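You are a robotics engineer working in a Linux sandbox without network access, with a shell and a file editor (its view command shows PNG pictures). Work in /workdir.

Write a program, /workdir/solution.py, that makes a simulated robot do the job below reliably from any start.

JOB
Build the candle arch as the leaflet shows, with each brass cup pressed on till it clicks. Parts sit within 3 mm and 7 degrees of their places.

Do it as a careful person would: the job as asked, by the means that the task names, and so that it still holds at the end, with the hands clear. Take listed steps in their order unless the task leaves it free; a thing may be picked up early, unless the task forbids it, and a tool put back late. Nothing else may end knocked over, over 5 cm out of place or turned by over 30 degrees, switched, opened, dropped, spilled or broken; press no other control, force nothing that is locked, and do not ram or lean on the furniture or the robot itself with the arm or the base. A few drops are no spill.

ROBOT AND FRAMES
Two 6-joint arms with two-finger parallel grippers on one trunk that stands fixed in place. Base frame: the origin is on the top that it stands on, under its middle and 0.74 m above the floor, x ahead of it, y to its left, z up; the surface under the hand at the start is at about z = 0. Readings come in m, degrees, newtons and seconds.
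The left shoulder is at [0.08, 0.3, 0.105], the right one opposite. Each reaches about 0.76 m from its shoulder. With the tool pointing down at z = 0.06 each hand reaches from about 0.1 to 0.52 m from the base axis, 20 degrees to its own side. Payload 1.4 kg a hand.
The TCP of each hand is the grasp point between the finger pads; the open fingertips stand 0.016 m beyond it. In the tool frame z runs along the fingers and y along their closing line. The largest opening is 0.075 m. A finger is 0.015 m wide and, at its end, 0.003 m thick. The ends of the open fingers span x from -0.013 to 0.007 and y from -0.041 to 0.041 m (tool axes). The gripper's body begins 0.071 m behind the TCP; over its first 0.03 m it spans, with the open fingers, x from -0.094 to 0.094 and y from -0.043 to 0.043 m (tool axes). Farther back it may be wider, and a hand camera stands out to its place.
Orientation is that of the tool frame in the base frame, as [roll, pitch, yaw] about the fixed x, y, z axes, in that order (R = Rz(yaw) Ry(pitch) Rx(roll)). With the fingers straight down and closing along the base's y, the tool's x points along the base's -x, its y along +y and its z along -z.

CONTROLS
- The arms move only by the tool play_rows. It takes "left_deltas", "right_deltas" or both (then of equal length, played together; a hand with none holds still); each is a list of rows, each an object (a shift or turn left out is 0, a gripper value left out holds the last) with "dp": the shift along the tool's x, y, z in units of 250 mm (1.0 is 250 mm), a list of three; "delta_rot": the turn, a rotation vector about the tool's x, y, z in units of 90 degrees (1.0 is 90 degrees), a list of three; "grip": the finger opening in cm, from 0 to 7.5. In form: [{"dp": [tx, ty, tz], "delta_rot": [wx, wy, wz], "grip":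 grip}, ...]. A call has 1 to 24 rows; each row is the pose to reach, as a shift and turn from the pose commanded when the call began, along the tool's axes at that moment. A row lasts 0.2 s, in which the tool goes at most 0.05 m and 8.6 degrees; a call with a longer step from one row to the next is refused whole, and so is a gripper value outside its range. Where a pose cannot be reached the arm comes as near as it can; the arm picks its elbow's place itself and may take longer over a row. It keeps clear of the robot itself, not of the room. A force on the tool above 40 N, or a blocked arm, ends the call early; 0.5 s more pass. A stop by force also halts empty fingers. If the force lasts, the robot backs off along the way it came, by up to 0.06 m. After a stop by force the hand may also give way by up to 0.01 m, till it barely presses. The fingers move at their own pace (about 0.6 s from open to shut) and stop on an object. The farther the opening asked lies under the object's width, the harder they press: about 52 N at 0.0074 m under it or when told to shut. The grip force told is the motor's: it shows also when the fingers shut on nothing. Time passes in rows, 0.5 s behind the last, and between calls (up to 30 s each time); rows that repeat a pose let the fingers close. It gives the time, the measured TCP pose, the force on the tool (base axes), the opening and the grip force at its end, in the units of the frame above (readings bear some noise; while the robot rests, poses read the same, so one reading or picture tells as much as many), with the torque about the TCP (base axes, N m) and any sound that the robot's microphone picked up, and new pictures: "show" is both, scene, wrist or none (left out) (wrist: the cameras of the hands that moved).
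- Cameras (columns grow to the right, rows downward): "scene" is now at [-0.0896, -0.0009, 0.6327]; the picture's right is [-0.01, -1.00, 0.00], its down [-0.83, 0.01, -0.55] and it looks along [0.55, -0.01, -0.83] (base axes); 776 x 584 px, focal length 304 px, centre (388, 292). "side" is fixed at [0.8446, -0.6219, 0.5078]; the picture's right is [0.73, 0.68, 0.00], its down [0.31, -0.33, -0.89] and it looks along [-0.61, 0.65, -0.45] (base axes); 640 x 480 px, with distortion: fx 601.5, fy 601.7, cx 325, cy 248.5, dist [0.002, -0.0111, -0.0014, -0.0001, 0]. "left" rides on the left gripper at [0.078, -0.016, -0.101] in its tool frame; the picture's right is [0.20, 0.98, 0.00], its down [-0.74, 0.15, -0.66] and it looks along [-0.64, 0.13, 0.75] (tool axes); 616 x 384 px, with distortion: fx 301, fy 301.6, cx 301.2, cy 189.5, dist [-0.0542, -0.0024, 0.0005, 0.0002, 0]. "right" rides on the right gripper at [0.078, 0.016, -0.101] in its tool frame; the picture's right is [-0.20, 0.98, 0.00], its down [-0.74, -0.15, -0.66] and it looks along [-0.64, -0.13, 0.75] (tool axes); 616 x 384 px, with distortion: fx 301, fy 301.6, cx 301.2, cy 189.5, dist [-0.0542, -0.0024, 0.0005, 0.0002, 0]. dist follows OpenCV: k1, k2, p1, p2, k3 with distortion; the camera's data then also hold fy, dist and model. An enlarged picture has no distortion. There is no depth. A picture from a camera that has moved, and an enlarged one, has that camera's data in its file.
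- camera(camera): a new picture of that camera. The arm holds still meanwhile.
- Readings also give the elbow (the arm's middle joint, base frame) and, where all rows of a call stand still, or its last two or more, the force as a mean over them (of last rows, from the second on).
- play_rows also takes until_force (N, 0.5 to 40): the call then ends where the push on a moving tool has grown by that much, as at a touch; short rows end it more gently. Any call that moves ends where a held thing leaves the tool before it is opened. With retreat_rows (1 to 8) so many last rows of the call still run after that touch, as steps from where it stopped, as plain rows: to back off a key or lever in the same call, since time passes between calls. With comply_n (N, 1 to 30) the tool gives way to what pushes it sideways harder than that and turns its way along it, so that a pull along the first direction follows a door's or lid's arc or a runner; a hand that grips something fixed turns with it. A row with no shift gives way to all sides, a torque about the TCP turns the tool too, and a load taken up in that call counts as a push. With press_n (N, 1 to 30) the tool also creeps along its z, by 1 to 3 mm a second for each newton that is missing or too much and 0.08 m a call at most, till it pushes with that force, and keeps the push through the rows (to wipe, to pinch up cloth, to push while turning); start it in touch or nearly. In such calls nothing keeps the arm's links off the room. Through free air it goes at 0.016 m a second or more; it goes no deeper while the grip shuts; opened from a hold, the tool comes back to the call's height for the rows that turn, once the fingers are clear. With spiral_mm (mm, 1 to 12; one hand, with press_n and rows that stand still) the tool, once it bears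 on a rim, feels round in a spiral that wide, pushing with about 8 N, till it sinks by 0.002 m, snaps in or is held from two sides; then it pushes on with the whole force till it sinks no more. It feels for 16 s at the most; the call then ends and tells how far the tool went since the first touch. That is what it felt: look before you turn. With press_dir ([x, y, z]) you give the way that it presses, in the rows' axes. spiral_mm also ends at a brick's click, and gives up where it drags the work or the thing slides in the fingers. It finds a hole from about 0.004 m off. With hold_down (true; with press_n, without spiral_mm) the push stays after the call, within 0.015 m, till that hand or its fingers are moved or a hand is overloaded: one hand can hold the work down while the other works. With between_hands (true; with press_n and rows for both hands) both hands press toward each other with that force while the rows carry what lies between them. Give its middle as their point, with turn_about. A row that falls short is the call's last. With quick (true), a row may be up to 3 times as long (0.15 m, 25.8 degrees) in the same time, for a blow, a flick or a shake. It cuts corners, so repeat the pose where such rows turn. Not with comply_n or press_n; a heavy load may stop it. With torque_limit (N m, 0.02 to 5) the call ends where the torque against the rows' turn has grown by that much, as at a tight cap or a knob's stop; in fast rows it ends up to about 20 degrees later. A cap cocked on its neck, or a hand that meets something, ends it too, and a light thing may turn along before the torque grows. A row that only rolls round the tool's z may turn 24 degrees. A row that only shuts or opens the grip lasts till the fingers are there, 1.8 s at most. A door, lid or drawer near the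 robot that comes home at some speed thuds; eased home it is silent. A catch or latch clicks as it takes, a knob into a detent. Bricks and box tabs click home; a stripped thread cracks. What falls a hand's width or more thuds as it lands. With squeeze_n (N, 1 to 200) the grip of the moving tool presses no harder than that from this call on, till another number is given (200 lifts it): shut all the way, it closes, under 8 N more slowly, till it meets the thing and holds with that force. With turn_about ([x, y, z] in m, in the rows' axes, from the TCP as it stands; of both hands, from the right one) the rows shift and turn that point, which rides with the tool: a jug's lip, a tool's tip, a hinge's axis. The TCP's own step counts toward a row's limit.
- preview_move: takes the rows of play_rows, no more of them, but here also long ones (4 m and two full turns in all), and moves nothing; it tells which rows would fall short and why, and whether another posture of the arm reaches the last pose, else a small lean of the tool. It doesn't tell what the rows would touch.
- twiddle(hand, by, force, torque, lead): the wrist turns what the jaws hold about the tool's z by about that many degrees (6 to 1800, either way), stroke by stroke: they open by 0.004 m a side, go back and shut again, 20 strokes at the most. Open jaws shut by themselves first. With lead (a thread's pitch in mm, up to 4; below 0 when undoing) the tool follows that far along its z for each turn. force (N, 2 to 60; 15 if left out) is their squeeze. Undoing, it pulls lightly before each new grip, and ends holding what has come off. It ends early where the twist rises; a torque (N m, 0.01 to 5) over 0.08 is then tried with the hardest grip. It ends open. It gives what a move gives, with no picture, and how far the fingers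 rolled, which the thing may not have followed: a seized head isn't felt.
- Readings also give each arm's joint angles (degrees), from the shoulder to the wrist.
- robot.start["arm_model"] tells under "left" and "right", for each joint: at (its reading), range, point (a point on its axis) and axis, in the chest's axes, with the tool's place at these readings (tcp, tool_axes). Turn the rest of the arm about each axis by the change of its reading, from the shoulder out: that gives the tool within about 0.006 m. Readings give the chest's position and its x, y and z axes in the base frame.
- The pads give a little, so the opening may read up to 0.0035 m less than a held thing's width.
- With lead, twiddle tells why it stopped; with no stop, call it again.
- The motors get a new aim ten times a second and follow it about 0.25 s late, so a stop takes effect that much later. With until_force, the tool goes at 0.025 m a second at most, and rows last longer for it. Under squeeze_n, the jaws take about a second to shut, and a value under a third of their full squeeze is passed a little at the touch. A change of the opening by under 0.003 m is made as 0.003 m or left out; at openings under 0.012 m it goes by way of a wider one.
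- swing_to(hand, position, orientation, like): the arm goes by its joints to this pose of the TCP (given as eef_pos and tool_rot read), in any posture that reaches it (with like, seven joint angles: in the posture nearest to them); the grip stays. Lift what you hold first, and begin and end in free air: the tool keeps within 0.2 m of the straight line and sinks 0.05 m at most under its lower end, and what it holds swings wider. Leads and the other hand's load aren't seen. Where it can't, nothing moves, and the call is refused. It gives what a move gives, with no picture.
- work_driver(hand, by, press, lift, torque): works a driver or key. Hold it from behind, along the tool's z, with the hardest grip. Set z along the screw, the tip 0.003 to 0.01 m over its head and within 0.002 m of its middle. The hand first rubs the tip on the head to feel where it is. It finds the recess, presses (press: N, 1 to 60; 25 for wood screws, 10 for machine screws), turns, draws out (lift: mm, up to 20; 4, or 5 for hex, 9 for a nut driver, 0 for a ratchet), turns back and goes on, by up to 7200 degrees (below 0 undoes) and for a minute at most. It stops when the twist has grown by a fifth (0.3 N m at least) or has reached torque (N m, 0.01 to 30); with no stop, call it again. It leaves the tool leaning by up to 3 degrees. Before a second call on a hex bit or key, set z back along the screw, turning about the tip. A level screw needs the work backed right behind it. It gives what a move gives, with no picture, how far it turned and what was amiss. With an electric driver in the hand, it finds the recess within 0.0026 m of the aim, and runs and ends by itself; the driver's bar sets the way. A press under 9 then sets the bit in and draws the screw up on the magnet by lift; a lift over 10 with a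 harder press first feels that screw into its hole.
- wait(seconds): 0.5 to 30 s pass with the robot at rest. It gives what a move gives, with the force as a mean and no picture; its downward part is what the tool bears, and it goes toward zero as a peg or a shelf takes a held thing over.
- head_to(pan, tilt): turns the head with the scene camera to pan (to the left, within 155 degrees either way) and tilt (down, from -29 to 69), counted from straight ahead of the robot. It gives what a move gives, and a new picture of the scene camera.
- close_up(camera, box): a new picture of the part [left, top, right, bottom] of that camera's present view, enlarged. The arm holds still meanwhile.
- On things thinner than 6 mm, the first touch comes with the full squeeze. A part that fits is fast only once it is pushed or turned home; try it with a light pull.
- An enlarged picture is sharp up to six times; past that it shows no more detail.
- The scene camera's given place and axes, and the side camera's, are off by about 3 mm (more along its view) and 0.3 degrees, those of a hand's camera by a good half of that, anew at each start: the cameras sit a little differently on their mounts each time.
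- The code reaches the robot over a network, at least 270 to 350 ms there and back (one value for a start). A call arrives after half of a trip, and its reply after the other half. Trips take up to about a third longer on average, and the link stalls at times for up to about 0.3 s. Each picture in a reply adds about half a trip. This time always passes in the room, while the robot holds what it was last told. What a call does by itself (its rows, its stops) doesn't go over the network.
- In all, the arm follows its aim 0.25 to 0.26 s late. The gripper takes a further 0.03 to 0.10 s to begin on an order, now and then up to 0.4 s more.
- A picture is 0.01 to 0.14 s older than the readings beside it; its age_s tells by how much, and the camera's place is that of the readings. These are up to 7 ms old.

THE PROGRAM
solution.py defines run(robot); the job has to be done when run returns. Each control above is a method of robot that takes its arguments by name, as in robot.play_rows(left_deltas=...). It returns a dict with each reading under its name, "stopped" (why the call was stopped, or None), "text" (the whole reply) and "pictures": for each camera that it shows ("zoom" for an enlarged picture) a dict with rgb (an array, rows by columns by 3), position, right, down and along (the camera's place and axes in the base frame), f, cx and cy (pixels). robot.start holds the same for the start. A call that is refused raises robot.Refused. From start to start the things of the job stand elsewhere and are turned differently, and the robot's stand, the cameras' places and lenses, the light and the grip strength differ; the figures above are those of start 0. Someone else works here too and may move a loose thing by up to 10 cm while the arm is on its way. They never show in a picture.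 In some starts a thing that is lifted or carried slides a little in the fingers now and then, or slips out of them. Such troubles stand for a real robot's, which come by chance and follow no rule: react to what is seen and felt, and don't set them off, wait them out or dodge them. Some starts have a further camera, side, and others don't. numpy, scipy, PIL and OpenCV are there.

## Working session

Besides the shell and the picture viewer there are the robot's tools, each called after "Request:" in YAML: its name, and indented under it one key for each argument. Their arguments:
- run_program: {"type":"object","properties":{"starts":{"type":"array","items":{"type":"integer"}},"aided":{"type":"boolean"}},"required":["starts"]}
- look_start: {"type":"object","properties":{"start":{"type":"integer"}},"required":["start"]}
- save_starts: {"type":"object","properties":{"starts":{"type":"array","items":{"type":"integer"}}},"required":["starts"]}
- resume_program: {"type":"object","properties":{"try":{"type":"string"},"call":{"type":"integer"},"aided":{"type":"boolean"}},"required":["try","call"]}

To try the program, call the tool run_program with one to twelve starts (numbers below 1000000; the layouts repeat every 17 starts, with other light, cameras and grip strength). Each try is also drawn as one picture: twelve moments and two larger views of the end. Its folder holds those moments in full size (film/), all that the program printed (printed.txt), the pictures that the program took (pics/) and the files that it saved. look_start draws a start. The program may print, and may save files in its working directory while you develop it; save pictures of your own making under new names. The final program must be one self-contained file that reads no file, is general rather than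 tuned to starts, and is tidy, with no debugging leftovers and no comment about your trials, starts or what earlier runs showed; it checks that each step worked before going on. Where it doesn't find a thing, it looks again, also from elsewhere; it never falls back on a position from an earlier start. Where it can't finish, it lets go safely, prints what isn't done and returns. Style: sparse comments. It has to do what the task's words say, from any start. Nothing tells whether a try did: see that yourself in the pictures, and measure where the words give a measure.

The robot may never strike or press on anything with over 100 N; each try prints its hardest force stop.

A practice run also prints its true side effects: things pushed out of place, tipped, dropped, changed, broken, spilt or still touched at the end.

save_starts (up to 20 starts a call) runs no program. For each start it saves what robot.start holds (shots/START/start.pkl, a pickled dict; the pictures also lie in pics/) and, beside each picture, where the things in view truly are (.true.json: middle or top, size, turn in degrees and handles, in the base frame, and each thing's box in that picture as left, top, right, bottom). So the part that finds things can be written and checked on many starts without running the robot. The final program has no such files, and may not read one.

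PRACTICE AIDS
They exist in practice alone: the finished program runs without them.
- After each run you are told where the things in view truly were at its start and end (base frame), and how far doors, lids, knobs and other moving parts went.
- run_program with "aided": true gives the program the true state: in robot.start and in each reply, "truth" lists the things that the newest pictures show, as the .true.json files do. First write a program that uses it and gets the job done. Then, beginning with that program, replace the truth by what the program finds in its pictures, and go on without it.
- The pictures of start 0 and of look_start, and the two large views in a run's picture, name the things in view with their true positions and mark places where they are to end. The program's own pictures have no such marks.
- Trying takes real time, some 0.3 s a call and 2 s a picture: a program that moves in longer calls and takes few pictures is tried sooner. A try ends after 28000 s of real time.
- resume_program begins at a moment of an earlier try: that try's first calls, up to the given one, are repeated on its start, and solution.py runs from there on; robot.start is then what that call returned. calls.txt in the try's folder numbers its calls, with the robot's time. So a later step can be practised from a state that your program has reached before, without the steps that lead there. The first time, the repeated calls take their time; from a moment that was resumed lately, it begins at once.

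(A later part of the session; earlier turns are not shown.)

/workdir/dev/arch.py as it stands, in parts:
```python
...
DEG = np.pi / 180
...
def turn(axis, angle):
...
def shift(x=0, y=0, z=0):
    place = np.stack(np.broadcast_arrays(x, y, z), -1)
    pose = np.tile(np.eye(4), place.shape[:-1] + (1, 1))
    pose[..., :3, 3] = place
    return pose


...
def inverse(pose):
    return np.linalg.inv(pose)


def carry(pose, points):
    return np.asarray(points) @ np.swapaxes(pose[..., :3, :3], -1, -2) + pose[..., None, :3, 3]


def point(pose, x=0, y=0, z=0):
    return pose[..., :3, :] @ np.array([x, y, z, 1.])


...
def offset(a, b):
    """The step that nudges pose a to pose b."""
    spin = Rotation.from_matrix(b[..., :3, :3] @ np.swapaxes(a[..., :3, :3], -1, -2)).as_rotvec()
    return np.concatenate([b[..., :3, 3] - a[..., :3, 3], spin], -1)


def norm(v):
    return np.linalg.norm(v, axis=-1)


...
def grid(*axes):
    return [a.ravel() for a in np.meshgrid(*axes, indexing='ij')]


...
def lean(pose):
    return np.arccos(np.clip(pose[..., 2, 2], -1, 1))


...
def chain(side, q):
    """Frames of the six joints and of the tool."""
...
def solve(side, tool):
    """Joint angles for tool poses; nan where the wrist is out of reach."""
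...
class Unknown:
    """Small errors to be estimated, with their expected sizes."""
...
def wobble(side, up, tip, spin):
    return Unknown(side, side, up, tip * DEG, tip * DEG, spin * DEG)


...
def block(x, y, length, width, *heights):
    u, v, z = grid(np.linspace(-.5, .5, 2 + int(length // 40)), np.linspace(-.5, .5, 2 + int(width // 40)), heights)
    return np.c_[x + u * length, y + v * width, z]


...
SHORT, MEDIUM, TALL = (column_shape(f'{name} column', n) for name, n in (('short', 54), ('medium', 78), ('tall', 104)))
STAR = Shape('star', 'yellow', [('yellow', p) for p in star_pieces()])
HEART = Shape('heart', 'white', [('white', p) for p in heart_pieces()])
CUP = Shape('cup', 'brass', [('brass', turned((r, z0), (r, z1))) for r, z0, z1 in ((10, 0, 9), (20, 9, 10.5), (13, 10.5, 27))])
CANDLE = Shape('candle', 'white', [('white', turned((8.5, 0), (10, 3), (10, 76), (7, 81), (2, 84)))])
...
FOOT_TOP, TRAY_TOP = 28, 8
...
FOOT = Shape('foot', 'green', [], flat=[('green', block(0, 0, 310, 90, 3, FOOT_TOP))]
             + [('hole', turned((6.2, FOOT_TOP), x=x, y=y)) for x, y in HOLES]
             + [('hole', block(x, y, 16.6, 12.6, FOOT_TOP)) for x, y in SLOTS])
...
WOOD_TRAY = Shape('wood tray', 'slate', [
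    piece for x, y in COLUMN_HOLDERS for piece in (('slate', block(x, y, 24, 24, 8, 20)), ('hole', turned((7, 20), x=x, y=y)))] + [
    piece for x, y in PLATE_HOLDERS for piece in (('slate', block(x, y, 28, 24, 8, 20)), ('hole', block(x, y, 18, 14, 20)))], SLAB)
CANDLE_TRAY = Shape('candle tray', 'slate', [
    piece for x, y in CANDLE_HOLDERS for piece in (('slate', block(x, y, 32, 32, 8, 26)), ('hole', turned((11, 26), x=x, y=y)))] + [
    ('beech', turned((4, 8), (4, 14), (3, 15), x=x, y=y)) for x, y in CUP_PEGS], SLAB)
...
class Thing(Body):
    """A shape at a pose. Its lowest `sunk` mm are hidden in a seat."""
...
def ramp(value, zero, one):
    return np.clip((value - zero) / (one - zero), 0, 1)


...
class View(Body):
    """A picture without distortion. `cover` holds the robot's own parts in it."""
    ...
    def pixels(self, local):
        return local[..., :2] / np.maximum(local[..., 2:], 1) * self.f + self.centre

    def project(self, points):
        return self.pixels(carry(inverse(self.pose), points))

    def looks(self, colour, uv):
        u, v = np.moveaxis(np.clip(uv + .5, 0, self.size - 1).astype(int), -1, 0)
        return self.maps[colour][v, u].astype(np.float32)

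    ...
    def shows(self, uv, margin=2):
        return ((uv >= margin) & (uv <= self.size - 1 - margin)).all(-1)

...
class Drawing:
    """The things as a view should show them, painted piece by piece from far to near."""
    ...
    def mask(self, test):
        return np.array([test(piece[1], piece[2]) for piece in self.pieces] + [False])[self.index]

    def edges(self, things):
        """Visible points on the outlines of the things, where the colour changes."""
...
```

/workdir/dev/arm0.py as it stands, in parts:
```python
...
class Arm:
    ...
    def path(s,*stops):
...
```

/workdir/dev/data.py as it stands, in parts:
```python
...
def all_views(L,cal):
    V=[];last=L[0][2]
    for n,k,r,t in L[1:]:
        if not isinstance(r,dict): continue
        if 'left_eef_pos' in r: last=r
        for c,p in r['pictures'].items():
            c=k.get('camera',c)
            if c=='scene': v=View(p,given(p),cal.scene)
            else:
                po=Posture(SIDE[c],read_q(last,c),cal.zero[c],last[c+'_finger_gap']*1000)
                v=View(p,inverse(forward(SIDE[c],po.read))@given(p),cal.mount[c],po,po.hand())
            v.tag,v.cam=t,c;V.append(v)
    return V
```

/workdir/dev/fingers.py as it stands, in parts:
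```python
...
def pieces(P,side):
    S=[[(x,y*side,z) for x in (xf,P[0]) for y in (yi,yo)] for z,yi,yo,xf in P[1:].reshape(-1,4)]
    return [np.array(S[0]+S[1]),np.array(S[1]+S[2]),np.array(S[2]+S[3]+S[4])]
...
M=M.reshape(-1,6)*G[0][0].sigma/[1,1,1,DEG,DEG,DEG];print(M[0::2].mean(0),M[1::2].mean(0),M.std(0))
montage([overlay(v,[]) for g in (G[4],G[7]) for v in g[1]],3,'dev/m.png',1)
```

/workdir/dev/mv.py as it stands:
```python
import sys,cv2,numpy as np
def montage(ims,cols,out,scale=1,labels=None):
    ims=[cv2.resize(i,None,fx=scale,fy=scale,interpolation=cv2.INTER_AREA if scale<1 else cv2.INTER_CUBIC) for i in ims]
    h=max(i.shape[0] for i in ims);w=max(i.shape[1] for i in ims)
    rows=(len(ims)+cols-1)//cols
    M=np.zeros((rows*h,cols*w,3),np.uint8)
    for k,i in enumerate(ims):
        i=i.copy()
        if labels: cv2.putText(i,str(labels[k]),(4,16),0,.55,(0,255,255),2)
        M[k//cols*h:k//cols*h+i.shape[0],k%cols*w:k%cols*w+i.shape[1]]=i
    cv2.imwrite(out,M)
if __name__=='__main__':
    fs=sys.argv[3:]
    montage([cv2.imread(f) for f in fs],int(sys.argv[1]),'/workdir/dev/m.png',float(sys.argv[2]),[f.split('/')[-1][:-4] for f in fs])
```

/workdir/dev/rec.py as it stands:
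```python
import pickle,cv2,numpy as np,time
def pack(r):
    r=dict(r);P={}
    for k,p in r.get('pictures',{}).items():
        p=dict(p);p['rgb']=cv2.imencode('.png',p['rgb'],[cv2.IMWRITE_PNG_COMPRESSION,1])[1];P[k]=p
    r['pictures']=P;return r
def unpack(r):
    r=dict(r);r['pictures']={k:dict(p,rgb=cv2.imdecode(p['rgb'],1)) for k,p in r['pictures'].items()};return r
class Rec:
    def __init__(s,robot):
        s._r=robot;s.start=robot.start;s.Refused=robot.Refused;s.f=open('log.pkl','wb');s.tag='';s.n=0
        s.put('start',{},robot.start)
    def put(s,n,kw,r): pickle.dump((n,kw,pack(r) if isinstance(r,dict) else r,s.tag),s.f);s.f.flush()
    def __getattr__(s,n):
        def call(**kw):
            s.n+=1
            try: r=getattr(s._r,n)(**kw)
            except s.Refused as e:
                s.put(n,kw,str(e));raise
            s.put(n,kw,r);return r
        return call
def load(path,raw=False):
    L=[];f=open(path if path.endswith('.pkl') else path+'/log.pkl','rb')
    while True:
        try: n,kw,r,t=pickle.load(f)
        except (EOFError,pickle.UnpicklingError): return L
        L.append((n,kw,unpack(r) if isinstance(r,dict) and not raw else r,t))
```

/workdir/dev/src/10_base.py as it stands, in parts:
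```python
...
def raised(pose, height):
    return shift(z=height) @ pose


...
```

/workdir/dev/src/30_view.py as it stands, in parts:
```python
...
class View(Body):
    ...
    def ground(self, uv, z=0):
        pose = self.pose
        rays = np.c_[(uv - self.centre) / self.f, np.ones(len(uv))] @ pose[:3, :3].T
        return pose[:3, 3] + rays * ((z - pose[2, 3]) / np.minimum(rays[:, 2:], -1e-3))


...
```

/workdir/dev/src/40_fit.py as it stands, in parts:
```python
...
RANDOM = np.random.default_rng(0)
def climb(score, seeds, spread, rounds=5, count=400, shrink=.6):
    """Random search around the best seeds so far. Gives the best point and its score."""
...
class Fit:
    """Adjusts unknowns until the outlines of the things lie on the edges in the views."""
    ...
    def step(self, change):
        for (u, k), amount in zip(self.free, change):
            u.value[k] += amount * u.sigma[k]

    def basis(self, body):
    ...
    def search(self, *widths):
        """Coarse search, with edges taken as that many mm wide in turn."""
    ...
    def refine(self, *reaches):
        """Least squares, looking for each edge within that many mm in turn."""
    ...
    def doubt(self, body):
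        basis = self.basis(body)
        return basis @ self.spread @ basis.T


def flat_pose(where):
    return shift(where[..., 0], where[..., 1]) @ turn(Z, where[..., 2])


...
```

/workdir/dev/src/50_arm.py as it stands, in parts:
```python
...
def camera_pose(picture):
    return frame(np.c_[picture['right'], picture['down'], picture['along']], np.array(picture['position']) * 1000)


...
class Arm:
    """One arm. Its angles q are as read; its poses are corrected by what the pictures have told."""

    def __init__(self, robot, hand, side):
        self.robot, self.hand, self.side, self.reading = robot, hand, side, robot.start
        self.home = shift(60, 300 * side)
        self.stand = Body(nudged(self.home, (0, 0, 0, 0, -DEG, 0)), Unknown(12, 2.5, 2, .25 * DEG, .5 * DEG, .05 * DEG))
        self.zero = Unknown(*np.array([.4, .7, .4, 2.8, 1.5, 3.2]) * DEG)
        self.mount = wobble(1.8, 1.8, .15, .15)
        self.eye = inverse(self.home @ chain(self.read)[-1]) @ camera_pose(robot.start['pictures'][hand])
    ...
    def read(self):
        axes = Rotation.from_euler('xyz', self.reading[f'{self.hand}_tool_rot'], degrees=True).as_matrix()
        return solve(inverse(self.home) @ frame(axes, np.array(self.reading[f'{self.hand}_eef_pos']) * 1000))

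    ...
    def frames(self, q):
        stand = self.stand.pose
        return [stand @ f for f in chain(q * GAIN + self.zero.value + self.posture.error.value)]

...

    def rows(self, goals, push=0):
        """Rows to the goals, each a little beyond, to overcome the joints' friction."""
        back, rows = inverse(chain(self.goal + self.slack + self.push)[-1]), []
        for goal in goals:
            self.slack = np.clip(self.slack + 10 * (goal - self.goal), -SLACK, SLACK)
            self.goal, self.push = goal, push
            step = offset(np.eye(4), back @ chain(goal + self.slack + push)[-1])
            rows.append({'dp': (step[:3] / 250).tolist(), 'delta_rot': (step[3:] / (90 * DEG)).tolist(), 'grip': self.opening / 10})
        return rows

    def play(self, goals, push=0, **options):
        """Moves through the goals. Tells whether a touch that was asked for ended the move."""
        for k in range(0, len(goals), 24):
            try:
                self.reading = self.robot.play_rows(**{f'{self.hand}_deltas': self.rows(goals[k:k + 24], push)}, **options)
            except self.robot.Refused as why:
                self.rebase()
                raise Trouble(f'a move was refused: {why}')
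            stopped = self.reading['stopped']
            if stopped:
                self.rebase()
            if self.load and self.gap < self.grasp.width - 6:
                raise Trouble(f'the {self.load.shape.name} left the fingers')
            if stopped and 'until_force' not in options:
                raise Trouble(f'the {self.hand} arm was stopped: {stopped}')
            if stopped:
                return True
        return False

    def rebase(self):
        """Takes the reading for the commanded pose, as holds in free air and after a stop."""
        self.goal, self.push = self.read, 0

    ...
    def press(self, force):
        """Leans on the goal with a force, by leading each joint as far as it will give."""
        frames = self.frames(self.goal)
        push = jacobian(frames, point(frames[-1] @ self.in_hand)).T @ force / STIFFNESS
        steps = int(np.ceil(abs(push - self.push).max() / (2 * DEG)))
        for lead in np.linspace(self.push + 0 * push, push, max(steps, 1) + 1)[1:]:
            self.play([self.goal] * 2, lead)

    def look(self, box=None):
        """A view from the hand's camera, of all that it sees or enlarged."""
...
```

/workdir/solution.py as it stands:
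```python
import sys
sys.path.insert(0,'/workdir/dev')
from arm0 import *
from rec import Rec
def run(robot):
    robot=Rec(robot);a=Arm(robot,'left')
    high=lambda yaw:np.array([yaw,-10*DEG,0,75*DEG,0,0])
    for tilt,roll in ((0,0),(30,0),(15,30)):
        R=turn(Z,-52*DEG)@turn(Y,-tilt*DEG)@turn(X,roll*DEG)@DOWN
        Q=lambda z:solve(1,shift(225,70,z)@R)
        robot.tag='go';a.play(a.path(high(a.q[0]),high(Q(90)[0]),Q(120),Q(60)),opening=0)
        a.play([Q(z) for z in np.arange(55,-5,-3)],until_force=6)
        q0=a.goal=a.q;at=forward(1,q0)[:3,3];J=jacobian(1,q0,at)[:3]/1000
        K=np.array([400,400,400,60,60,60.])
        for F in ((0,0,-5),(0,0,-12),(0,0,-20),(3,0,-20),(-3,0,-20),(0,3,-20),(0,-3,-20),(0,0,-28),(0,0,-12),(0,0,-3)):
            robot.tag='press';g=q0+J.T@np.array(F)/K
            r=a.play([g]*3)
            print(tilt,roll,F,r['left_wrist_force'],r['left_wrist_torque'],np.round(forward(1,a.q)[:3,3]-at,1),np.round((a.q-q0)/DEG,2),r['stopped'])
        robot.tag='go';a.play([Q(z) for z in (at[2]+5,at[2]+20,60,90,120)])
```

```bash
cd /workdir && python3 - <<'E'
p='/workdir/dev/src/50_arm.py';s=open(p).read()
s=s.replace('''    def rows(self, goals, push=0):
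        """Rows to the goals, each a little beyond, to overcome the joints' friction."""
        back, rows = inverse(chain(self.goal + self.slack + self.push)[-1]), []
        for goal in goals:
''','''    def rows(self, goals, last_push):
        """Rows to the goals, each a little beyond, to overcome the joints' friction."""
        back, rows = inverse(chain(self.goal + self.slack + self.push)[-1]), []
        for goal, push in zip(goals, np.linspace(self.push, last_push, len(goals) + 1)[1:]):
''')
s=s.replace("def play(self, goals, push=0, **options):","def play(self, goals, push=np.zeros(6), **options):")
s=s.replace("self.goal, self.push = self.read, 0","self.goal, self.push = self.read, np.zeros(6)")
s=s.replace('''        steps = int(np.ceil(abs(push - self.push).max() / (2 * DEG)))
        for lead in np.linspace(self.push + 0 * push, push, max(steps, 1) + 1)[1:]:
            self.play([self.goal] * 2, lead)
''','''        self.play([self.goal] * (2 + int(abs(push - self.push).max() / DEG)), push)
''')
open(p,'w').write(s)
p='/workdir/dev/src/40_fit.py';s=open(p).read()
s=s[:s.index('def flat_pose')].rstrip()+'\n'
open(p,'w').write(s)
E
cat > dev/src/60_world.py <<'E'
# ---------------------------------------------------------------- finding things

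def ring(length, width, z):
    points = block(0, 0, length, width, z)
    return points[(abs(points[:, 0]) > length / 2 - 1) | (abs(points[:, 1]) > width / 2 - 1)]


def on_leaflet(points):
    return carry(LEAFLET_LEAN @ shift(z=151) @ turn(Y, -90 * DEG), points)


TRAY_LOOKS = [('slate', 1, block(0, 0, 225, 195, 8)), ('wood', .7, ring(265, 235, 4))]
LOOKS = {FOOT: [('green', 1, block(0, 0, 290, 75, 28)), ('wood', 1, ring(345, 130, 12))],
         WOOD_TRAY: TRAY_LOOKS, CANDLE_TRAY: TRAY_LOOKS,
         LEAFLET: [('white', 1, on_leaflet(block(0, 0, 290, 413, 0))), ('white', 1, on_leaflet(ring(296, 419, 0))),
                   ('white', -1, on_leaflet(ring(320, 443, 0)))],
         BASKET: [('white', 1, ring(256, 160, 70)), ('yellow', 1, block(0, 0, 130, 80, 85)), ('white', -1, ring(300, 200, 70))]}
ALIKE = {'brass': ('brass', 'yellow'), 'yellow': ('brass', 'yellow'), 'red': ('red',), 'white': ('white',)}


def locate(view, template, apart):
    """The best place on the table for a template of (colour, weight, points), away from the given things."""
    back = inverse(view.pose)

    def score(where):
        to_camera, total = back @ shift(where[:, 0], where[:, 1]) @ turn(Z, where[:, 2]), 0
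        for colour, weight, points in template:
            uv = view.pixels(carry(to_camera, points))
            total = total + weight * np.where(view.shows(uv), view.looks(colour, uv), .5).mean(1)
        return total - sum(norm(where[:, :2] - thing.pose[:2, 3]) < 130 for thing in apart)
    seeds = np.column_stack(grid(np.arange(140, 660, 20), np.arange(-840, 841, 20), np.arange(-90, 90, 12) * DEG))
    (x, y, yaw), value = climb(score, seeds, (9, 9, 5 * DEG))
    return shift(x, y) @ turn(Z, yaw), value


def evidence(view, colour, known):
    """Per pixel: 1 for the colour where no known thing explains it, -2 for another colour in plain sight."""
    drawing = Drawing(view, known)
    explained = drawing.mask(lambda thing, shown: shown in ALIKE[colour] + ('robot', 'other'))
    hidden = drawing.mask(lambda thing, shown: not thing.shape.flat)
    image = 3 * ramp(view.maps[colour].astype(np.float32), .1, .7) - 2
    image[hidden] = np.maximum(image[hidden], 0)
    image[cv2.dilate(explained.astype(np.uint8), np.ones((5, 5))) > 0] = 0
    return np.pad(image, 1)


class World:
    """What is known of the things on the table."""

    def __init__(self, arms):
        self.robot = [Thing(POLE, shift(40) @ turn(Y, -11.7 * DEG))] + [Thing(PLINTH, arm.home) for arm in arms]
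        self.fixtures, self.parts = {}, []

    @property
    def things(self):
        return list(self.fixtures.values()) + self.parts

    def obstacles(self, without=None):
        return [thing for thing in self.things + self.robot if thing is not without]

    def missing(self):
        return [shape for shape, count in KIT.items() if sum(part.shape is shape for part in self.parts) < count]

    def floor(self, points):
        """The height of the table, tray or foot under each point."""
        height = np.zeros(points.shape[:-1])
        for thing in self.fixtures.values():
            if thing.shape.flat:
                middle, half, _ = thing.shape.solids[0]
                over = (abs(carry(inverse(thing.pose), points)[..., :2]) < half[:2]).all(-1)
                height[over] = middle[2] + half[2]
        return height

    def resting(self, shape, where):
        """Poses of a part with its middle at (x, y) and turned by (heading, tilt, spin), let down on what is below."""
        x, y, yaw, tilt, spin = where.T
        pose = shift(x, y) @ turn(Z, yaw) @ turn(X, tilt) @ turn(Z, spin) @ shift(z=-shape.height / 2)
        points = carry(pose, shape.points[::1 + len(shape.points) // 130])
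        return raised(pose, (self.floor(points) - points[..., 2]).max(-1))

    def sink(self, part):
        """Notes how deep a part stands in a holder."""
        holders = [carry(tray.pose, points).mean(0) for tray in self.fixtures.values()
                   for colour, points in tray.shape.pieces if colour == 'hole']
        at = point(part.pose)
        part.sunk = max([0] + [top[2] - at[2] for top in holders if norm((top - at)[:2]) < 4 and lean(part.pose) < .2])

    def find_fixtures(self, scene, tiles):
        """Finds the foot, trays, leaflet and basket, as far as they are not known."""
        for shape in LOOKS:
            if shape in self.fixtures:
                continue
            if shape.colour == 'other':
                pose, score = locate(scene, LOOKS[shape], self.fixtures.values())
                if score > .7:
                    self.fixtures[shape] = Thing(shape, pose @ LEAFLET_LEAN if shape is LEAFLET else pose)
                continue
            apart, tried = [thing for thing in self.fixtures.values() if thing.shape.flat], []
            for _ in range(1 + (shape is WOOD_TRAY)):
                pose = locate(scene, LOOKS[shape], apart)[0]
                for half_turn in (0, np.pi):
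                    thing = Thing(shape, pose @ turn(Z, half_turn), wobble(6, 0, 0, 2))
                    stock = self.stock(thing)
                    fit = Fit(tiles, [thing] + stock, [thing.error], self.things).refine(6, 3, 1.5)
                    marks = fit.share(thing, colour='hole') + fit.share(thing, colour='beech') + sum(map(fit.share, stock)) / 4
                    tried.append((marks + fit.share(thing), thing))
                apart.append(thing)
            score, thing = max(tried, key=lambda entry: entry[0])
            print('fixture', shape.name, np.round([t[0] for t in tried], 2))  #dbg
            if score > .7:
                self.fixtures[shape] = thing

    @staticmethod
    def stock(tray):
        """The parts that a tray is made to hold."""
        return [Thing(shape, shift(x, y, TRAY_TOP), parent=tray, sunk=tray.shape.height - TRAY_TOP)
                for shape, (x, y) in STOCK.get(tray.shape, ())]

    def find_parts(self, views):
        """Adds the missing parts that the views show, and gives them."""
        found = []
        for colour in ALIKE:
            refused = []
            while len(refused) < 3 and (shapes := [shape for shape in self.missing() if shape.colour == colour]):
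                guesses = self.guess_parts(views, shapes, refused)
                if not guesses:
                    break
                share, part = self.best_guess(views, guesses)
                if share > .5:
                    self.parts.append(part)
                    found.append(part)
                else:
                    refused.append(part.middle)
        return found

    def guess_parts(self, views, shapes, refused):
        """Poses in which the shapes would best explain the colour that is left over."""
        colour = shapes[0].colour
        images = [evidence(view, colour, self.things) for view in views]

        def weigh(points):
            total = -9. * sum(norm(points - middle) < 25 for middle in refused)
            for view, image in zip(views, images):
                u, v = np.moveaxis(np.clip(view.project(points) + 1.5, 0, view.size + 1).astype(int), -1, 0)
                total = total + image[v, u]
            return total
        spots = np.column_stack(grid(np.arange(-40, 640, 7.), np.arange(-760, 761, 7.), (10, 22, 40, 60)))
        weights = weigh(spots)
        spots = spots[np.argsort(-weights)[:min(150, (weights > .6 * max(weights.max(), 1)).sum())]]
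        guesses = []
        for shape in shapes if len(spots) else ():
            body = np.vstack([.85 * points + .15 * points.mean(0) for shown, points in shape.pieces if shown == colour])
            body = body[RANDOM.choice(len(body), 70)]
            body[35:] = (body[35:] + 3 * body[:35]) / 4 if shape.spins.shape[0] > 2 else body[35:]
            area = np.ptp(body, axis=0)[[0, 2]].prod() / 1000

            def snapped(where):
                where = where.copy()
                rest = shape.rests[abs(where[:, 3:4] - shape.rests).argmin(1)]
                stable = abs(where[:, 3] - rest) < 11 * DEG
                where[stable, 3], where[:, 4] = rest[stable], np.round(where[:, 4] / (90 * DEG)) * 90 * DEG
                return self.resting(shape, where), stable

            def score(where):
                poses, stable = snapped(where)
                return weigh(carry(poses, body)).mean(1) * area * np.where(stable, 1, .9)
            for tilts in (0, 0), (20, 180 if shape is CUP else 100):
                seeds = RANDOM.uniform((-12, -12, 0, tilts[0] * DEG, 0), (12, 12, 2 * np.pi, tilts[1] * DEG, 1), (900, 5))
                seeds[:, :2] += spots[RANDOM.choice(len(spots), 900), :2]
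                where, value = climb(score, seeds, (5, 5, .35, .3 * (tilts[1] > 0), .2), 6, 200, .68)
                (pose,), (stable,) = snapped(where[None])
                guesses.append((value, shape, pose, stable))
        best = max([.1] + [guess[0] for guess in guesses])
        print('  guesses', [(g[1].name, round(g[0], 1), round(lean(g[2]) / DEG)) for g in guesses])  #dbg
        return [guess for guess in guesses if guess[0] > .7 * best]

    def best_guess(self, views, guesses):
        """Fits each guess to the edges, a column both ways round. Gives the best part and its share of edges."""
        tried = []
        for value, shape, pose, stable in guesses:
            poses = [pose]
            if shape.colour == 'red' and lean(pose) > .3:
                poses.append(pose @ shift(z=shape.height + 9) @ turn(X, np.pi))
            if shape is CANDLE and lean(pose) > .3:
                poses.append(pose @ shift(z=shape.height - 3) @ turn(X, np.pi))
            for pose in poses:
                part = Thing(shape, pose, wobble(3, .7, 1, 8) if stable else wobble(3, 2.5, 8, 8))
                self.sink(part)
                fit = Fit(closest(views, part.middle), [part], [part.error], self.things).refine(4, 2.5, 1.5, 1)
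                share = fit.share() * .75 + fit.share(colour=shape.pieces[0][0]) * .25
                tried.append((share * (value * (1 if stable else .9)) ** .5, share, part))
                print('    fit', shape.name, part.middle.round(1), round(lean(part.pose) / DEG), round(fit.share(), 2), round(share, 2), round(tried[-1][0], 2))  #dbg
        return max(tried, key=lambda entry: entry[0])[1:]


def closest(views, at, count=6):
    """The views that show a place largest."""
    showing = [view for view in views if view.shows(view.project([at]), 10)[0]]
    return sorted(showing, key=lambda view: norm(point(view.pose) - at) / view.f)[:count]


def calibrate(arm, views, marks, others):
    """Finds how the arm's readings are off, from its views of known things."""
    seen = []
    for view in views:
        posture = view.parent
        posture.zero = Unknown(*np.array([1, 1, 1, 3, 2, 4]) * DEG)
        fit = Fit([view], marks, [posture.zero], others).search(14, 7, 3)
        if fit.refine(5, 3, 2, 1.2).share() > .45:
            spread = fit.doubt(view) + np.diag([1, 1, 1, 2e-5, 2e-5, 2e-5])
            seen.append((view, view.pose, np.linalg.inv(np.linalg.cholesky(spread))))
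        posture.zero = arm.zero
    fit, misses = Fit([], [], [arm.zero, arm.stand.error, arm.mount]), np.zeros(len(seen))
    for _ in range(8 if seen else 0):
        weights = [white / (1 + miss / 4) for (_, _, white), miss in zip(seen, misses)]
        slope = np.vstack([weight @ fit.basis(view) for (view, _, _), weight in zip(seen, weights)])
        miss = np.hstack([weight @ offset(view.pose, pose) for (view, pose, _), weight in zip(seen, weights)])
        fit.step(np.linalg.solve(slope.T @ slope + np.eye(len(fit.free)), slope.T @ miss - fit.value()))
        misses = [norm(white @ offset(view.pose, pose)) for view, pose, white in seen]
    print('calibrate', arm.hand, len(views), np.round(misses, 1), (arm.zero.value / DEG).round(1), arm.stand.error.value[:3].round(1))  #dbg
    return [view for (view, _, _), miss in zip(seen, misses) if miss < 7]
E
cat > dev/build.py <<'E'
import glob,sys
src='\n\n'.join(open(f).read().rstrip('\n')+'\n' for f in sorted(glob.glob('/workdir/dev/src/*.py')))
open('/workdir/dev/arch.py','w').write(src)
if 'final' in sys.argv:
    src=''.join(l for l in src.splitlines(True) if '#dbg' not in l)
    open('/workdir/solution.py','w').write(src)
print(src.count('\n'),'lines')
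E
cat > dev/tools.py <<'E'
import sys,glob,time;sys.path.insert(0,'/workdir/dev')
import numpy as np,cv2,json
import arch as A
from arch import *
from rec import load
from mv import montage
np.set_printoptions(precision=2,suppress=True,linewidth=190)
K6=np.array([1,1,1,DEG,DEG,DEG])
NAMES={'candle arch foot':FOOT,'short column':SHORT,'medium column':MEDIUM,'tall column':TALL,'wooden heart':HEART,'wooden star':STAR,'arch candle':CANDLE,'brass candle cup':CUP}
def truths(L):
    T={}
    for n,k,r,t in L:
        if isinstance(r,dict):
            for x in r.get('truth',[]): T[x['name'],tuple(x['centre'])]=x
    return list(T.values())
def overlay(view,things,scale=1):
    d=Drawing(view,things);im=view.rgb[...,::-1].copy()
    if scale!=1: im=cv2.resize(im,None,fx=scale,fy=scale,interpolation=cv2.INTER_CUBIC)
    key={};lab=np.array([key.setdefault((id(p[1]),p[2]),len(key)) for p in d.pieces]+[-1])
    idx=np.full(im.shape[:2],-1,np.int16)
    for k,p in enumerate(d.pieces): cv2.fillConvexPoly(idx,(((p[4]+.5)*scale-.5)*16).astype(np.int32),k,shift=4)
    lab=lab[idx];e=(lab!=np.roll(lab,-1,0))|(lab!=np.roll(lab,-1,1));im[e]=(255,255,0);return im
E
cat > dev/t_find.py <<'E'
from tools import *
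import io,contextlib,pickle
class Fake:
    def camera(s,camera): return {'pictures':{camera:s.p}}
def survey(run):
    L=load(run);R=Fake();R.start=L[0][2];arms={h:Arm(R,h,s) for h,s in(('left',1),('right',-1))};W=World(arms.values())
    err=wobble(3.5,5,.35,.35);S=[];H={h:[] for h in arms}
    for n,k,r,t in L[1:]:
        if 'left_eef_pos' in r:
            for a in arms.values(): a.reading=r
        for c,p in r['pictures'].items():
            if t in('scene','tile') and (c=='scene' or k.get('camera')=='scene'):
                S.append(View(p,camera_pose(p),err,cover=W.robot+[Thing(UPPER_ARM,a.frames(a.read)[1]) for a in arms.values()]))
            elif 'view' in t: R.p=p;H[c].append(arms[c].look())
    t0=time.time();W.find_fixtures(S[0],S[1:]);t1=time.time()
    marks=[t for t in W.fixtures.values() if t.shape.flat];stock=[s for t in marks for s in W.stock(t)]
    un=[err]+[t.error for t in marks];Fit(S[1:],marks+stock,un,W.things).refine(2,1);V=S[1:]
    for h,a in arms.items():
        good=calibrate(a,H[h],marks+stock,W.things);V+=good;un+=[u for v in good for u in v.unknowns]
    t2=time.time();f=Fit(V,marks+stock+[c for v in V[3:] for c in v.cover[:2]],un,W.things).refine(3,2,1.2,.8);t3=time.time()
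    print('stock',np.array([f.share(s) for s in stock]),'views',np.array([f.share(view=v) for v in V]))
    for s in stock:
        if f.share(s)>.5: s.put(s.pose);W.parts.append(s)
    found=W.find_parts(V);t4=time.time()
    print('times %.1f %.1f %.1f %.1f'%(t1-t0,t2-t1,t3-t2,t4-t3))
    return L,W,V,S,arms,found
if __name__=='__main__':
  for s in sys.argv[1:]:
    if s=='v': continue
    buf=io.StringIO()
    with contextlib.redirect_stdout(sys.stdout if 'v' in sys.argv else buf): L,W,V,S,arms,found=survey(f'runs/010_start{s}')
    print('START',s,'missing',[m.name for m in W.missing()],[t.name for t in W.fixtures],buf.getvalue().splitlines()[-1:])
    for t in truths(L):
        sh=NAMES.get(t['name'])
        if sh is None: continue
        c=np.array(t['centre'])*1000;P=[p for p in W.things if p.shape is sh]
        if not P: print('   NONE',t);continue
        p=min(P,key=lambda p:norm(p.middle-c));d=p.middle-c
        if norm(d)>2.6 or abs(lean(p.pose)/DEG-t['tilt'])>4: print('   ',sh.name,c,t['tilt'],'err',d,round(lean(p.pose)/DEG))
    cv2.imwrite(f'dev/find{s}.png',overlay(S[0],W.things,2)[150:900])
    pickle.dump(([(t.shape.name,t.pose,t.sunk) for t in W.things],{h:(a.zero.value,a.stand.error.value) for h,a in arms.items()}),open(f'dev/world{s}.pkl','wb'))
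E
python3 dev/build.py && python3 dev/t_find.py v 0
```

```text
968 lines
fixture foot [1.93 0.5 ]
fixture wood tray [2.32 1.37 0.57 0.54]
fixture candle tray [2.02 0.9 ]
calibrate left 7 [0.9 1.5 0.8 1.5 0.8 1.  1.3] [ 0.4  0.6  0.3  0.7 -1.5  2.3] [ 1.9  5.4 -1.7]
calibrate right 7 [0.9 1.  0.9 1.7 0.5 1.3 1.6] [-0.2  0.3 -0.2 -3.5  1.9  2.4] [-16.2   0.9   1.3]
stock [0.49 0.58 0.61 0.86 0.84 0.83 0.85 0.76 0.57] views [0.85 0.89 0.79 0.75 0.87 0.8  0.83 0.82 0.81 0.73 0.83 0.82 0.76 0.7  0.73 0.73 0.79]
  guesses [('cup', np.float64(6.4), 0), ('cup', np.float64(6.3), 0)]
    fit cup [ 340.9 -234.4   22.4] 1 0.77 0.77 1.94
    fit cup [ 340.9 -234.4   22.5] 1 0.74 0.74 1.86
  guesses [('cup', np.float64(4.9), 0), ('cup', np.float64(4.7), 113)]
    fit cup [ 336.7 -318.4   22.4] 1 0.76 0.76 1.67
    fit cup [ 273.1 -189.    25. ] 112 0.41 0.41 0.89
  guesses [('cup', np.float64(5.0), 0), ('cup', np.float64(5.0), 0)]
    fit cup [ 277.1 -191.2   22. ] 1 0.72 0.72 1.6
    fit cup [ 277.1 -191.2   22. ] 1 0.73 0.73 1.62
  guesses [('cup', np.float64(2.5), 0), ('cup', np.float64(2.6), 48)]
    fit cup [ 268.6 -355.1   22.1] 1 0.66 0.66 1.05
    fit cup [ 265.7 -350.    25.7] 48 0.32 0.32 0.51
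  guesses [('cup', np.float64(1.5), 0), ('cup', np.float64(1.6), 113)]
    fit cup [ 157.5 -367.9   14. ] 0 0.73 0.73 0.89
    fit cup [ 157.6 -367.2   16.7] 113 0.47 0.47 0.6
  guesses [('short column', np.float64(5.3), 0), ('short column', np.float64(5.3), 0), ('medium column', np.float64(8.6), 0), ('medium column', np.float64(8.6), 0)]
    fit medium column [364.2 268.4  47. ] 0 0.93 0.91 2.66
    fit medium column [364.2 268.4  47. ] 0 0.93 0.91 2.65
  guesses [('short column', np.float64(3.4), 0), ('short column', np.float64(3.6), 58), ('medium column', np.float64(-1.1), 0), ('medium column', np.float64(6.4), 53)]
    fit medium column [325.2 195.5  29.1] 54 0.87 0.85 2.05
    fit medium column [323.3 190.3  34.6] 131 0.58 0.52 1.25
  guesses [('short column', np.float64(3.4), 0), ('short column', np.float64(3.3), 0)]
    fit short column [236.4 218.2  26.4] 1 0.85 0.82 1.53
    fit short column [236.4 218.2  26.4] 1 0.85 0.82 1.49
  guesses [('short column', np.float64(2.2), 0), ('short column', np.float64(2.2), 48)]
    fit short column [393.3 476.9  26.5] 1 0.75 0.72 1.07
    fit short column [394.5 479.9  22.1] 46 0.36 0.3 0.43
    fit short column [390.9 469.   29.9] 136 0.47 0.4 0.56
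  guesses [('heart', np.float64(6.3), 0), ('heart', np.float64(6.4), 29)]
    fit heart [270.5 440.6  34. ] 0 0.15 0.15 0.38
    fit heart [268.7 436.   31.2] 25 0.3 0.3 0.71
  guesses [('heart', np.float64(3.8), 0), ('heart', np.float64(3.9), 90)]
    fit heart [235.5 437.6  34.3] 1 0.08 0.08 0.16
    fit heart [307.7 459.8  13.8] 90 0.08 0.08 0.16
  guesses [('heart', np.float64(2.0), 0), ('heart', np.float64(4.0), 90)]
    fit heart [307.9 461.7  14. ] 90 0.06 0.06 0.12
times 1.7 2.6 1.5 7.2
START 0 missing ['heart'] ['foot', 'wood tray', 'candle tray', 'leaflet', 'basket'] []
    foot [350.  21.  14.] 0 err [-3.06  3.69  0.  ] 0
    short column [396. 473.  27.] 0 err [-2.67  3.9  -0.47] 1
    medium column [328. 192.  29.] 54 err [-2.77  3.5   0.08] 54
    tall column [340. 345.  60.] 0 err [-2.98  3.56  0.  ] 0
    medium column [367. 265.  47.] 0 err [-2.84  3.41  0.  ] 0
    short column [239. 215.  27.] 0 err [-2.57  3.25 -0.62] 1
    heart [272. 425.  34.] 0 err [  -2.87 -156.53    0.  ] 0
    star [272. 345.  39.] 0 err [-2.98  3.47  0.  ] 0
    heart [272. 265.  34.] 0 err [-2.87  3.47  0.  ] 0
    candle [ 422. -187.   52.] 0 err [-2.71  2.86 -2.  ] 0
    candle [ 419. -235.   52.] 0 err [-2.16  2.92 -2.  ] 0
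    candle [ 417. -283.   52.] 0 err [-2.61  2.98 -2.  ] 0
    candle [ 414. -331.   52.] 0 err [-2.06  3.05 -2.  ] 0
    candle [ 412. -379.   52.] 0 err [-2.51  3.11 -2.  ] 0
    cup [ 279. -194.   22.] 0 err [-1.88  2.77 -0.04] 1
    cup [ 160. -371.   14.] 0 err [-2.48  3.06  0.02] 0
```

```bash
cd /workdir && cat > dev/v1.py <<'E'
from t_find import *
import sys
with contextlib.redirect_stdout(io.StringIO()): L,W,V,S,arms,found=survey(f'runs/010_start{sys.argv[1]}')
tr=W.fixtures[WOOD_TRAY];st=W.stock(tr);ims=[];lab=[]
for h in (st[2],st[1]):
  Vs=closest(V,h.middle,5);f=Fit(Vs,[h],[h.error,wobble(1,1,1,1)],st+[p for p in W.things if p.shape not in(HEART,STAR,TALL)]).refine(1)
  for kind in 0,1:
    for v in Vs:
        u=v.project([h.middle])[0].astype(int);u=np.clip(u,55,v.size-55)
        if kind: im=cv2.resize(np.repeat((v.maps[h.shape.colour][...,None]*255).astype(np.uint8),3,2),None,fx=3,fy=3)
        else: im=overlay(v,st+[tr],3)
        ims.append(im[3*(u[1]-50):3*(u[1]+50),3*(u[0]-50):3*(u[0]+50)]);lab.append(round(f.share(view=v),2))
montage(ims,5,'dev/m.png',1,lab)
E
python3 dev/v1.py 0
```

```text
(no output)
```

View /workdir/dev/m.png

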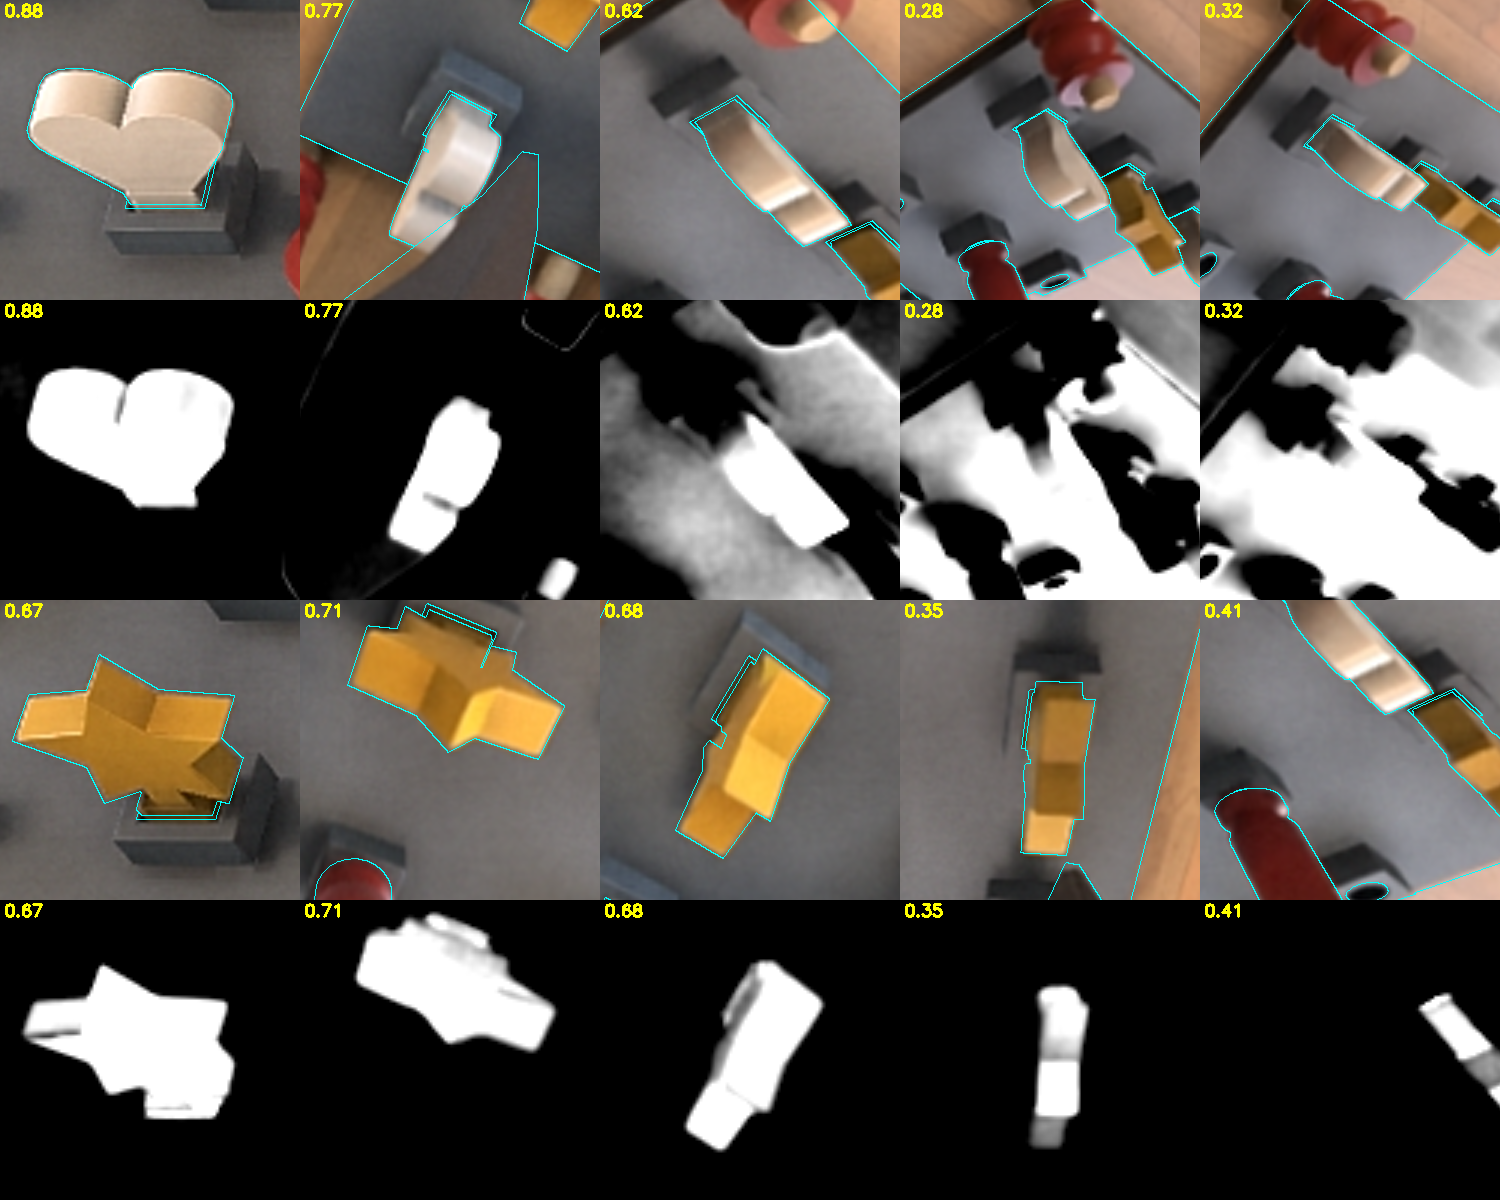

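```bash
cd /workdir && cat > dev/v2.py <<'E'
from t_find import *
import sys
for s in sys.argv[1:]:
  with contextlib.redirect_stdout(io.StringIO()): L,W,V,S,arms,found=survey(f'runs/010_start{s}')
  print('start',s)
  for v in V:
    d=Drawing(v,W.things);r,g,b=np.log(v.rgb.astype(np.float32)+8).transpose(2,0,1);row=[]
    yy,xx=np.mgrid[:v.size[1],:v.size[0]];G=v.ground(np.c_[xx.ravel(),yy.ravel()].astype(float)).reshape(*xx.shape,3)
    table=(d.index<0)&(abs(G[...,0]-350)<300)&(abs(G[...,1])<520)
    for name,m in (('wood',table),('slate',d.mask(lambda t,c:c=='slate')),('white',d.mask(lambda t,c:c=='white')),('green',d.mask(lambda t,c:c=='green')),('robot',d.mask(lambda t,c:t.shape.name=='finger'))):
        m=cv2.erode(m.astype(np.uint8),np.ones((3,3)))>0
        row.append('%s %5.2f %5.2f %4.2f'%(name[:2],np.median((r-g)[m]),np.median((g-b)[m]),np.median(r[m])) if m.sum()>100 else ' '*19)
    print(' | '.join(row))
E
python3 dev/v2.py 0 9
```

```text
start 0
wo  0.31  0.38 5.37 | sl  0.03  0.01 4.72 | wh  0.12  0.12 5.38 | gr -0.18  0.23 4.22 |                    
wo  0.31  0.41 5.28 | sl  0.00  0.01 4.57 | wh  0.10  0.13 5.44 | gr -0.21  0.22 4.23 |                    
wo  0.32  0.41 5.20 | sl -0.01  0.00 4.53 | wh  0.10  0.13 5.43 |                     |                    
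wo  0.29  0.38 5.38 | sl  0.03  0.00 4.77 | wh  0.05  0.03 5.32 |                     | ro  0.14  0.10 4.09
wo  0.30  0.38 5.39 | sl  0.02  0.00 4.74 | wh  0.02  0.06 5.57 | gr -0.21  0.18 4.14 | ro  0.14  0.10 4.23
wo  0.31  0.40 5.38 | sl  0.02  0.00 4.71 | wh  0.06  0.05 5.37 | gr -0.21  0.19 4.19 | ro  0.09  0.03 4.41
wo  0.30  0.40 5.34 | sl -0.02 -0.01 4.53 | wh  0.07  0.09 5.51 | gr -0.23  0.20 4.30 | ro  0.09  0.04 4.43
wo  0.30  0.39 5.28 | sl -0.01 -0.01 4.62 | wh  0.02  0.06 5.57 | gr -0.21  0.22 4.33 | ro  0.09  0.04 4.38
wo  0.30  0.39 5.36 | sl -0.01 -0.01 4.57 | wh  0.09  0.11 5.48 | gr -0.20  0.22 4.38 | ro  0.11  0.07 4.43
wo  0.30  0.38 5.34 | sl  0.01 -0.02 4.81 | wh  0.08  0.09 5.45 | gr -0.20  0.20 4.33 | ro  0.11  0.08 4.38
wo  0.32  0.41 5.09 | sl -0.01 -0.01 4.43 | wh  0.10  0.11 5.34 |                     | ro  0.07  0.00 4.37
wo  0.31  0.39 5.10 | sl  0.00 -0.01 4.37 | wh  0.10  0.11 5.26 | gr -0.17  0.19 4.23 | ro  0.11  0.06 4.17
wo  0.28  0.32 5.19 | sl  0.00 -0.01 4.48 | wh  0.10  0.12 5.25 | gr -0.13  0.03 4.62 | ro  0.12  0.07 4.06
wo  0.29  0.35 5.23 | sl  0.02 -0.03 4.80 | wh  0.16  0.13 5.03 | gr  0.00  0.18 4.67 | ro  0.14  0.11 3.89
wo  0.29  0.33 5.18 | sl  0.00 -0.03 4.49 | wh  0.14  0.12 5.15 | gr -0.20  0.20 4.11 | ro  0.13  0.08 4.13
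wo  0.30  0.36 5.14 | sl  0.00 -0.03 4.53 | wh  0.13  0.12 5.25 | gr -0.17  0.20 4.22 | ro  0.10  0.06 4.28
wo  0.31  0.40 5.16 | sl -0.01 -0.03 4.32 | wh  0.09  0.10 5.33 | gr -0.21  0.21 4.14 | ro  0.10  0.05 4.28
start 9
wo  0.26  0.34 5.27 | sl -0.03 -0.03 4.62 | wh  0.08  0.09 5.15 | gr -0.25  0.18 4.19 |                    
wo  0.27  0.37 5.11 | sl -0.06 -0.04 4.49 | wh  0.05  0.08 5.33 | gr -0.26  0.18 4.17 |                    
wo  0.28  0.37 5.08 | sl -0.06 -0.05 4.45 | wh  0.05  0.08 5.30 |                     |                    
wo  0.22  0.31 5.21 | sl -0.04 -0.04 4.57 | wh -0.02  0.00 4.89 |                     | ro  0.08  0.06 3.93
wo  0.24  0.33 5.26 | sl -0.05 -0.05 4.54 | wh -0.04 -0.02 5.32 | gr -0.28  0.13 3.97 | ro  0.07  0.05 4.04
wo  0.23  0.35 5.11 | sl -0.05 -0.04 4.47 | wh  0.01  0.03 5.03 | gr -0.22  0.15 4.17 | ro  0.01 -0.01 4.32
wo  0.25  0.36 5.00 | sl -0.12 -0.10 4.25 | wh -0.03  0.00 5.24 | gr -0.32  0.17 3.97 | ro  0.00 -0.02 4.26
wo  0.23  0.34 4.91 | sl -0.07 -0.05 4.36 |                     | gr -0.29  0.18 3.95 | ro  0.02  0.00 4.14
wo  0.23  0.34 5.07 | sl -0.07 -0.06 4.41 | wh  0.02  0.06 5.23 | gr -0.29  0.17 4.08 | ro  0.03  0.00 4.25
wo  0.23  0.32 5.14 | sl -0.06 -0.06 4.64 | wh  0.08  0.11 4.97 | gr -0.27  0.16 4.13 | ro  0.05  0.04 4.09
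wo  0.28  0.36 5.12 | sl -0.06 -0.05 4.49 | wh  0.05  0.06 5.37 |                     | ro  0.01 -0.03 4.43
wo  0.26  0.34 5.04 | sl -0.05 -0.05 4.36 | wh  0.05  0.07 5.16 | gr -0.12  0.11 4.47 | ro  0.06  0.02 4.03
wo  0.25  0.32 5.19 | sl -0.04 -0.04 4.61 | wh  0.05  0.08 5.15 | gr -0.14 -0.06 5.00 | ro  0.06  0.04 3.97
wo  0.24  0.31 5.21 | sl -0.03 -0.05 4.85 | wh  0.08  0.08 5.01 | gr -0.01  0.18 4.77 | ro  0.07  0.05 3.95
wo  0.22  0.26 5.31 | sl -0.05 -0.06 4.91 | wh  0.07  0.07 4.81 | gr -0.22  0.15 4.34 | ro  0.08  0.05 4.19
wo  0.23  0.29 5.24 | sl -0.04 -0.06 4.88 | wh  0.10  0.12 5.02 | gr -0.10  0.15 4.64 | ro  0.07  0.04 4.04
wo  0.26  0.35 5.20 | sl -0.07 -0.07 4.39 | wh  0.05  0.06 5.25 | gr -0.26  0.17 4.19 | ro  0.06  0.01 4.30
```

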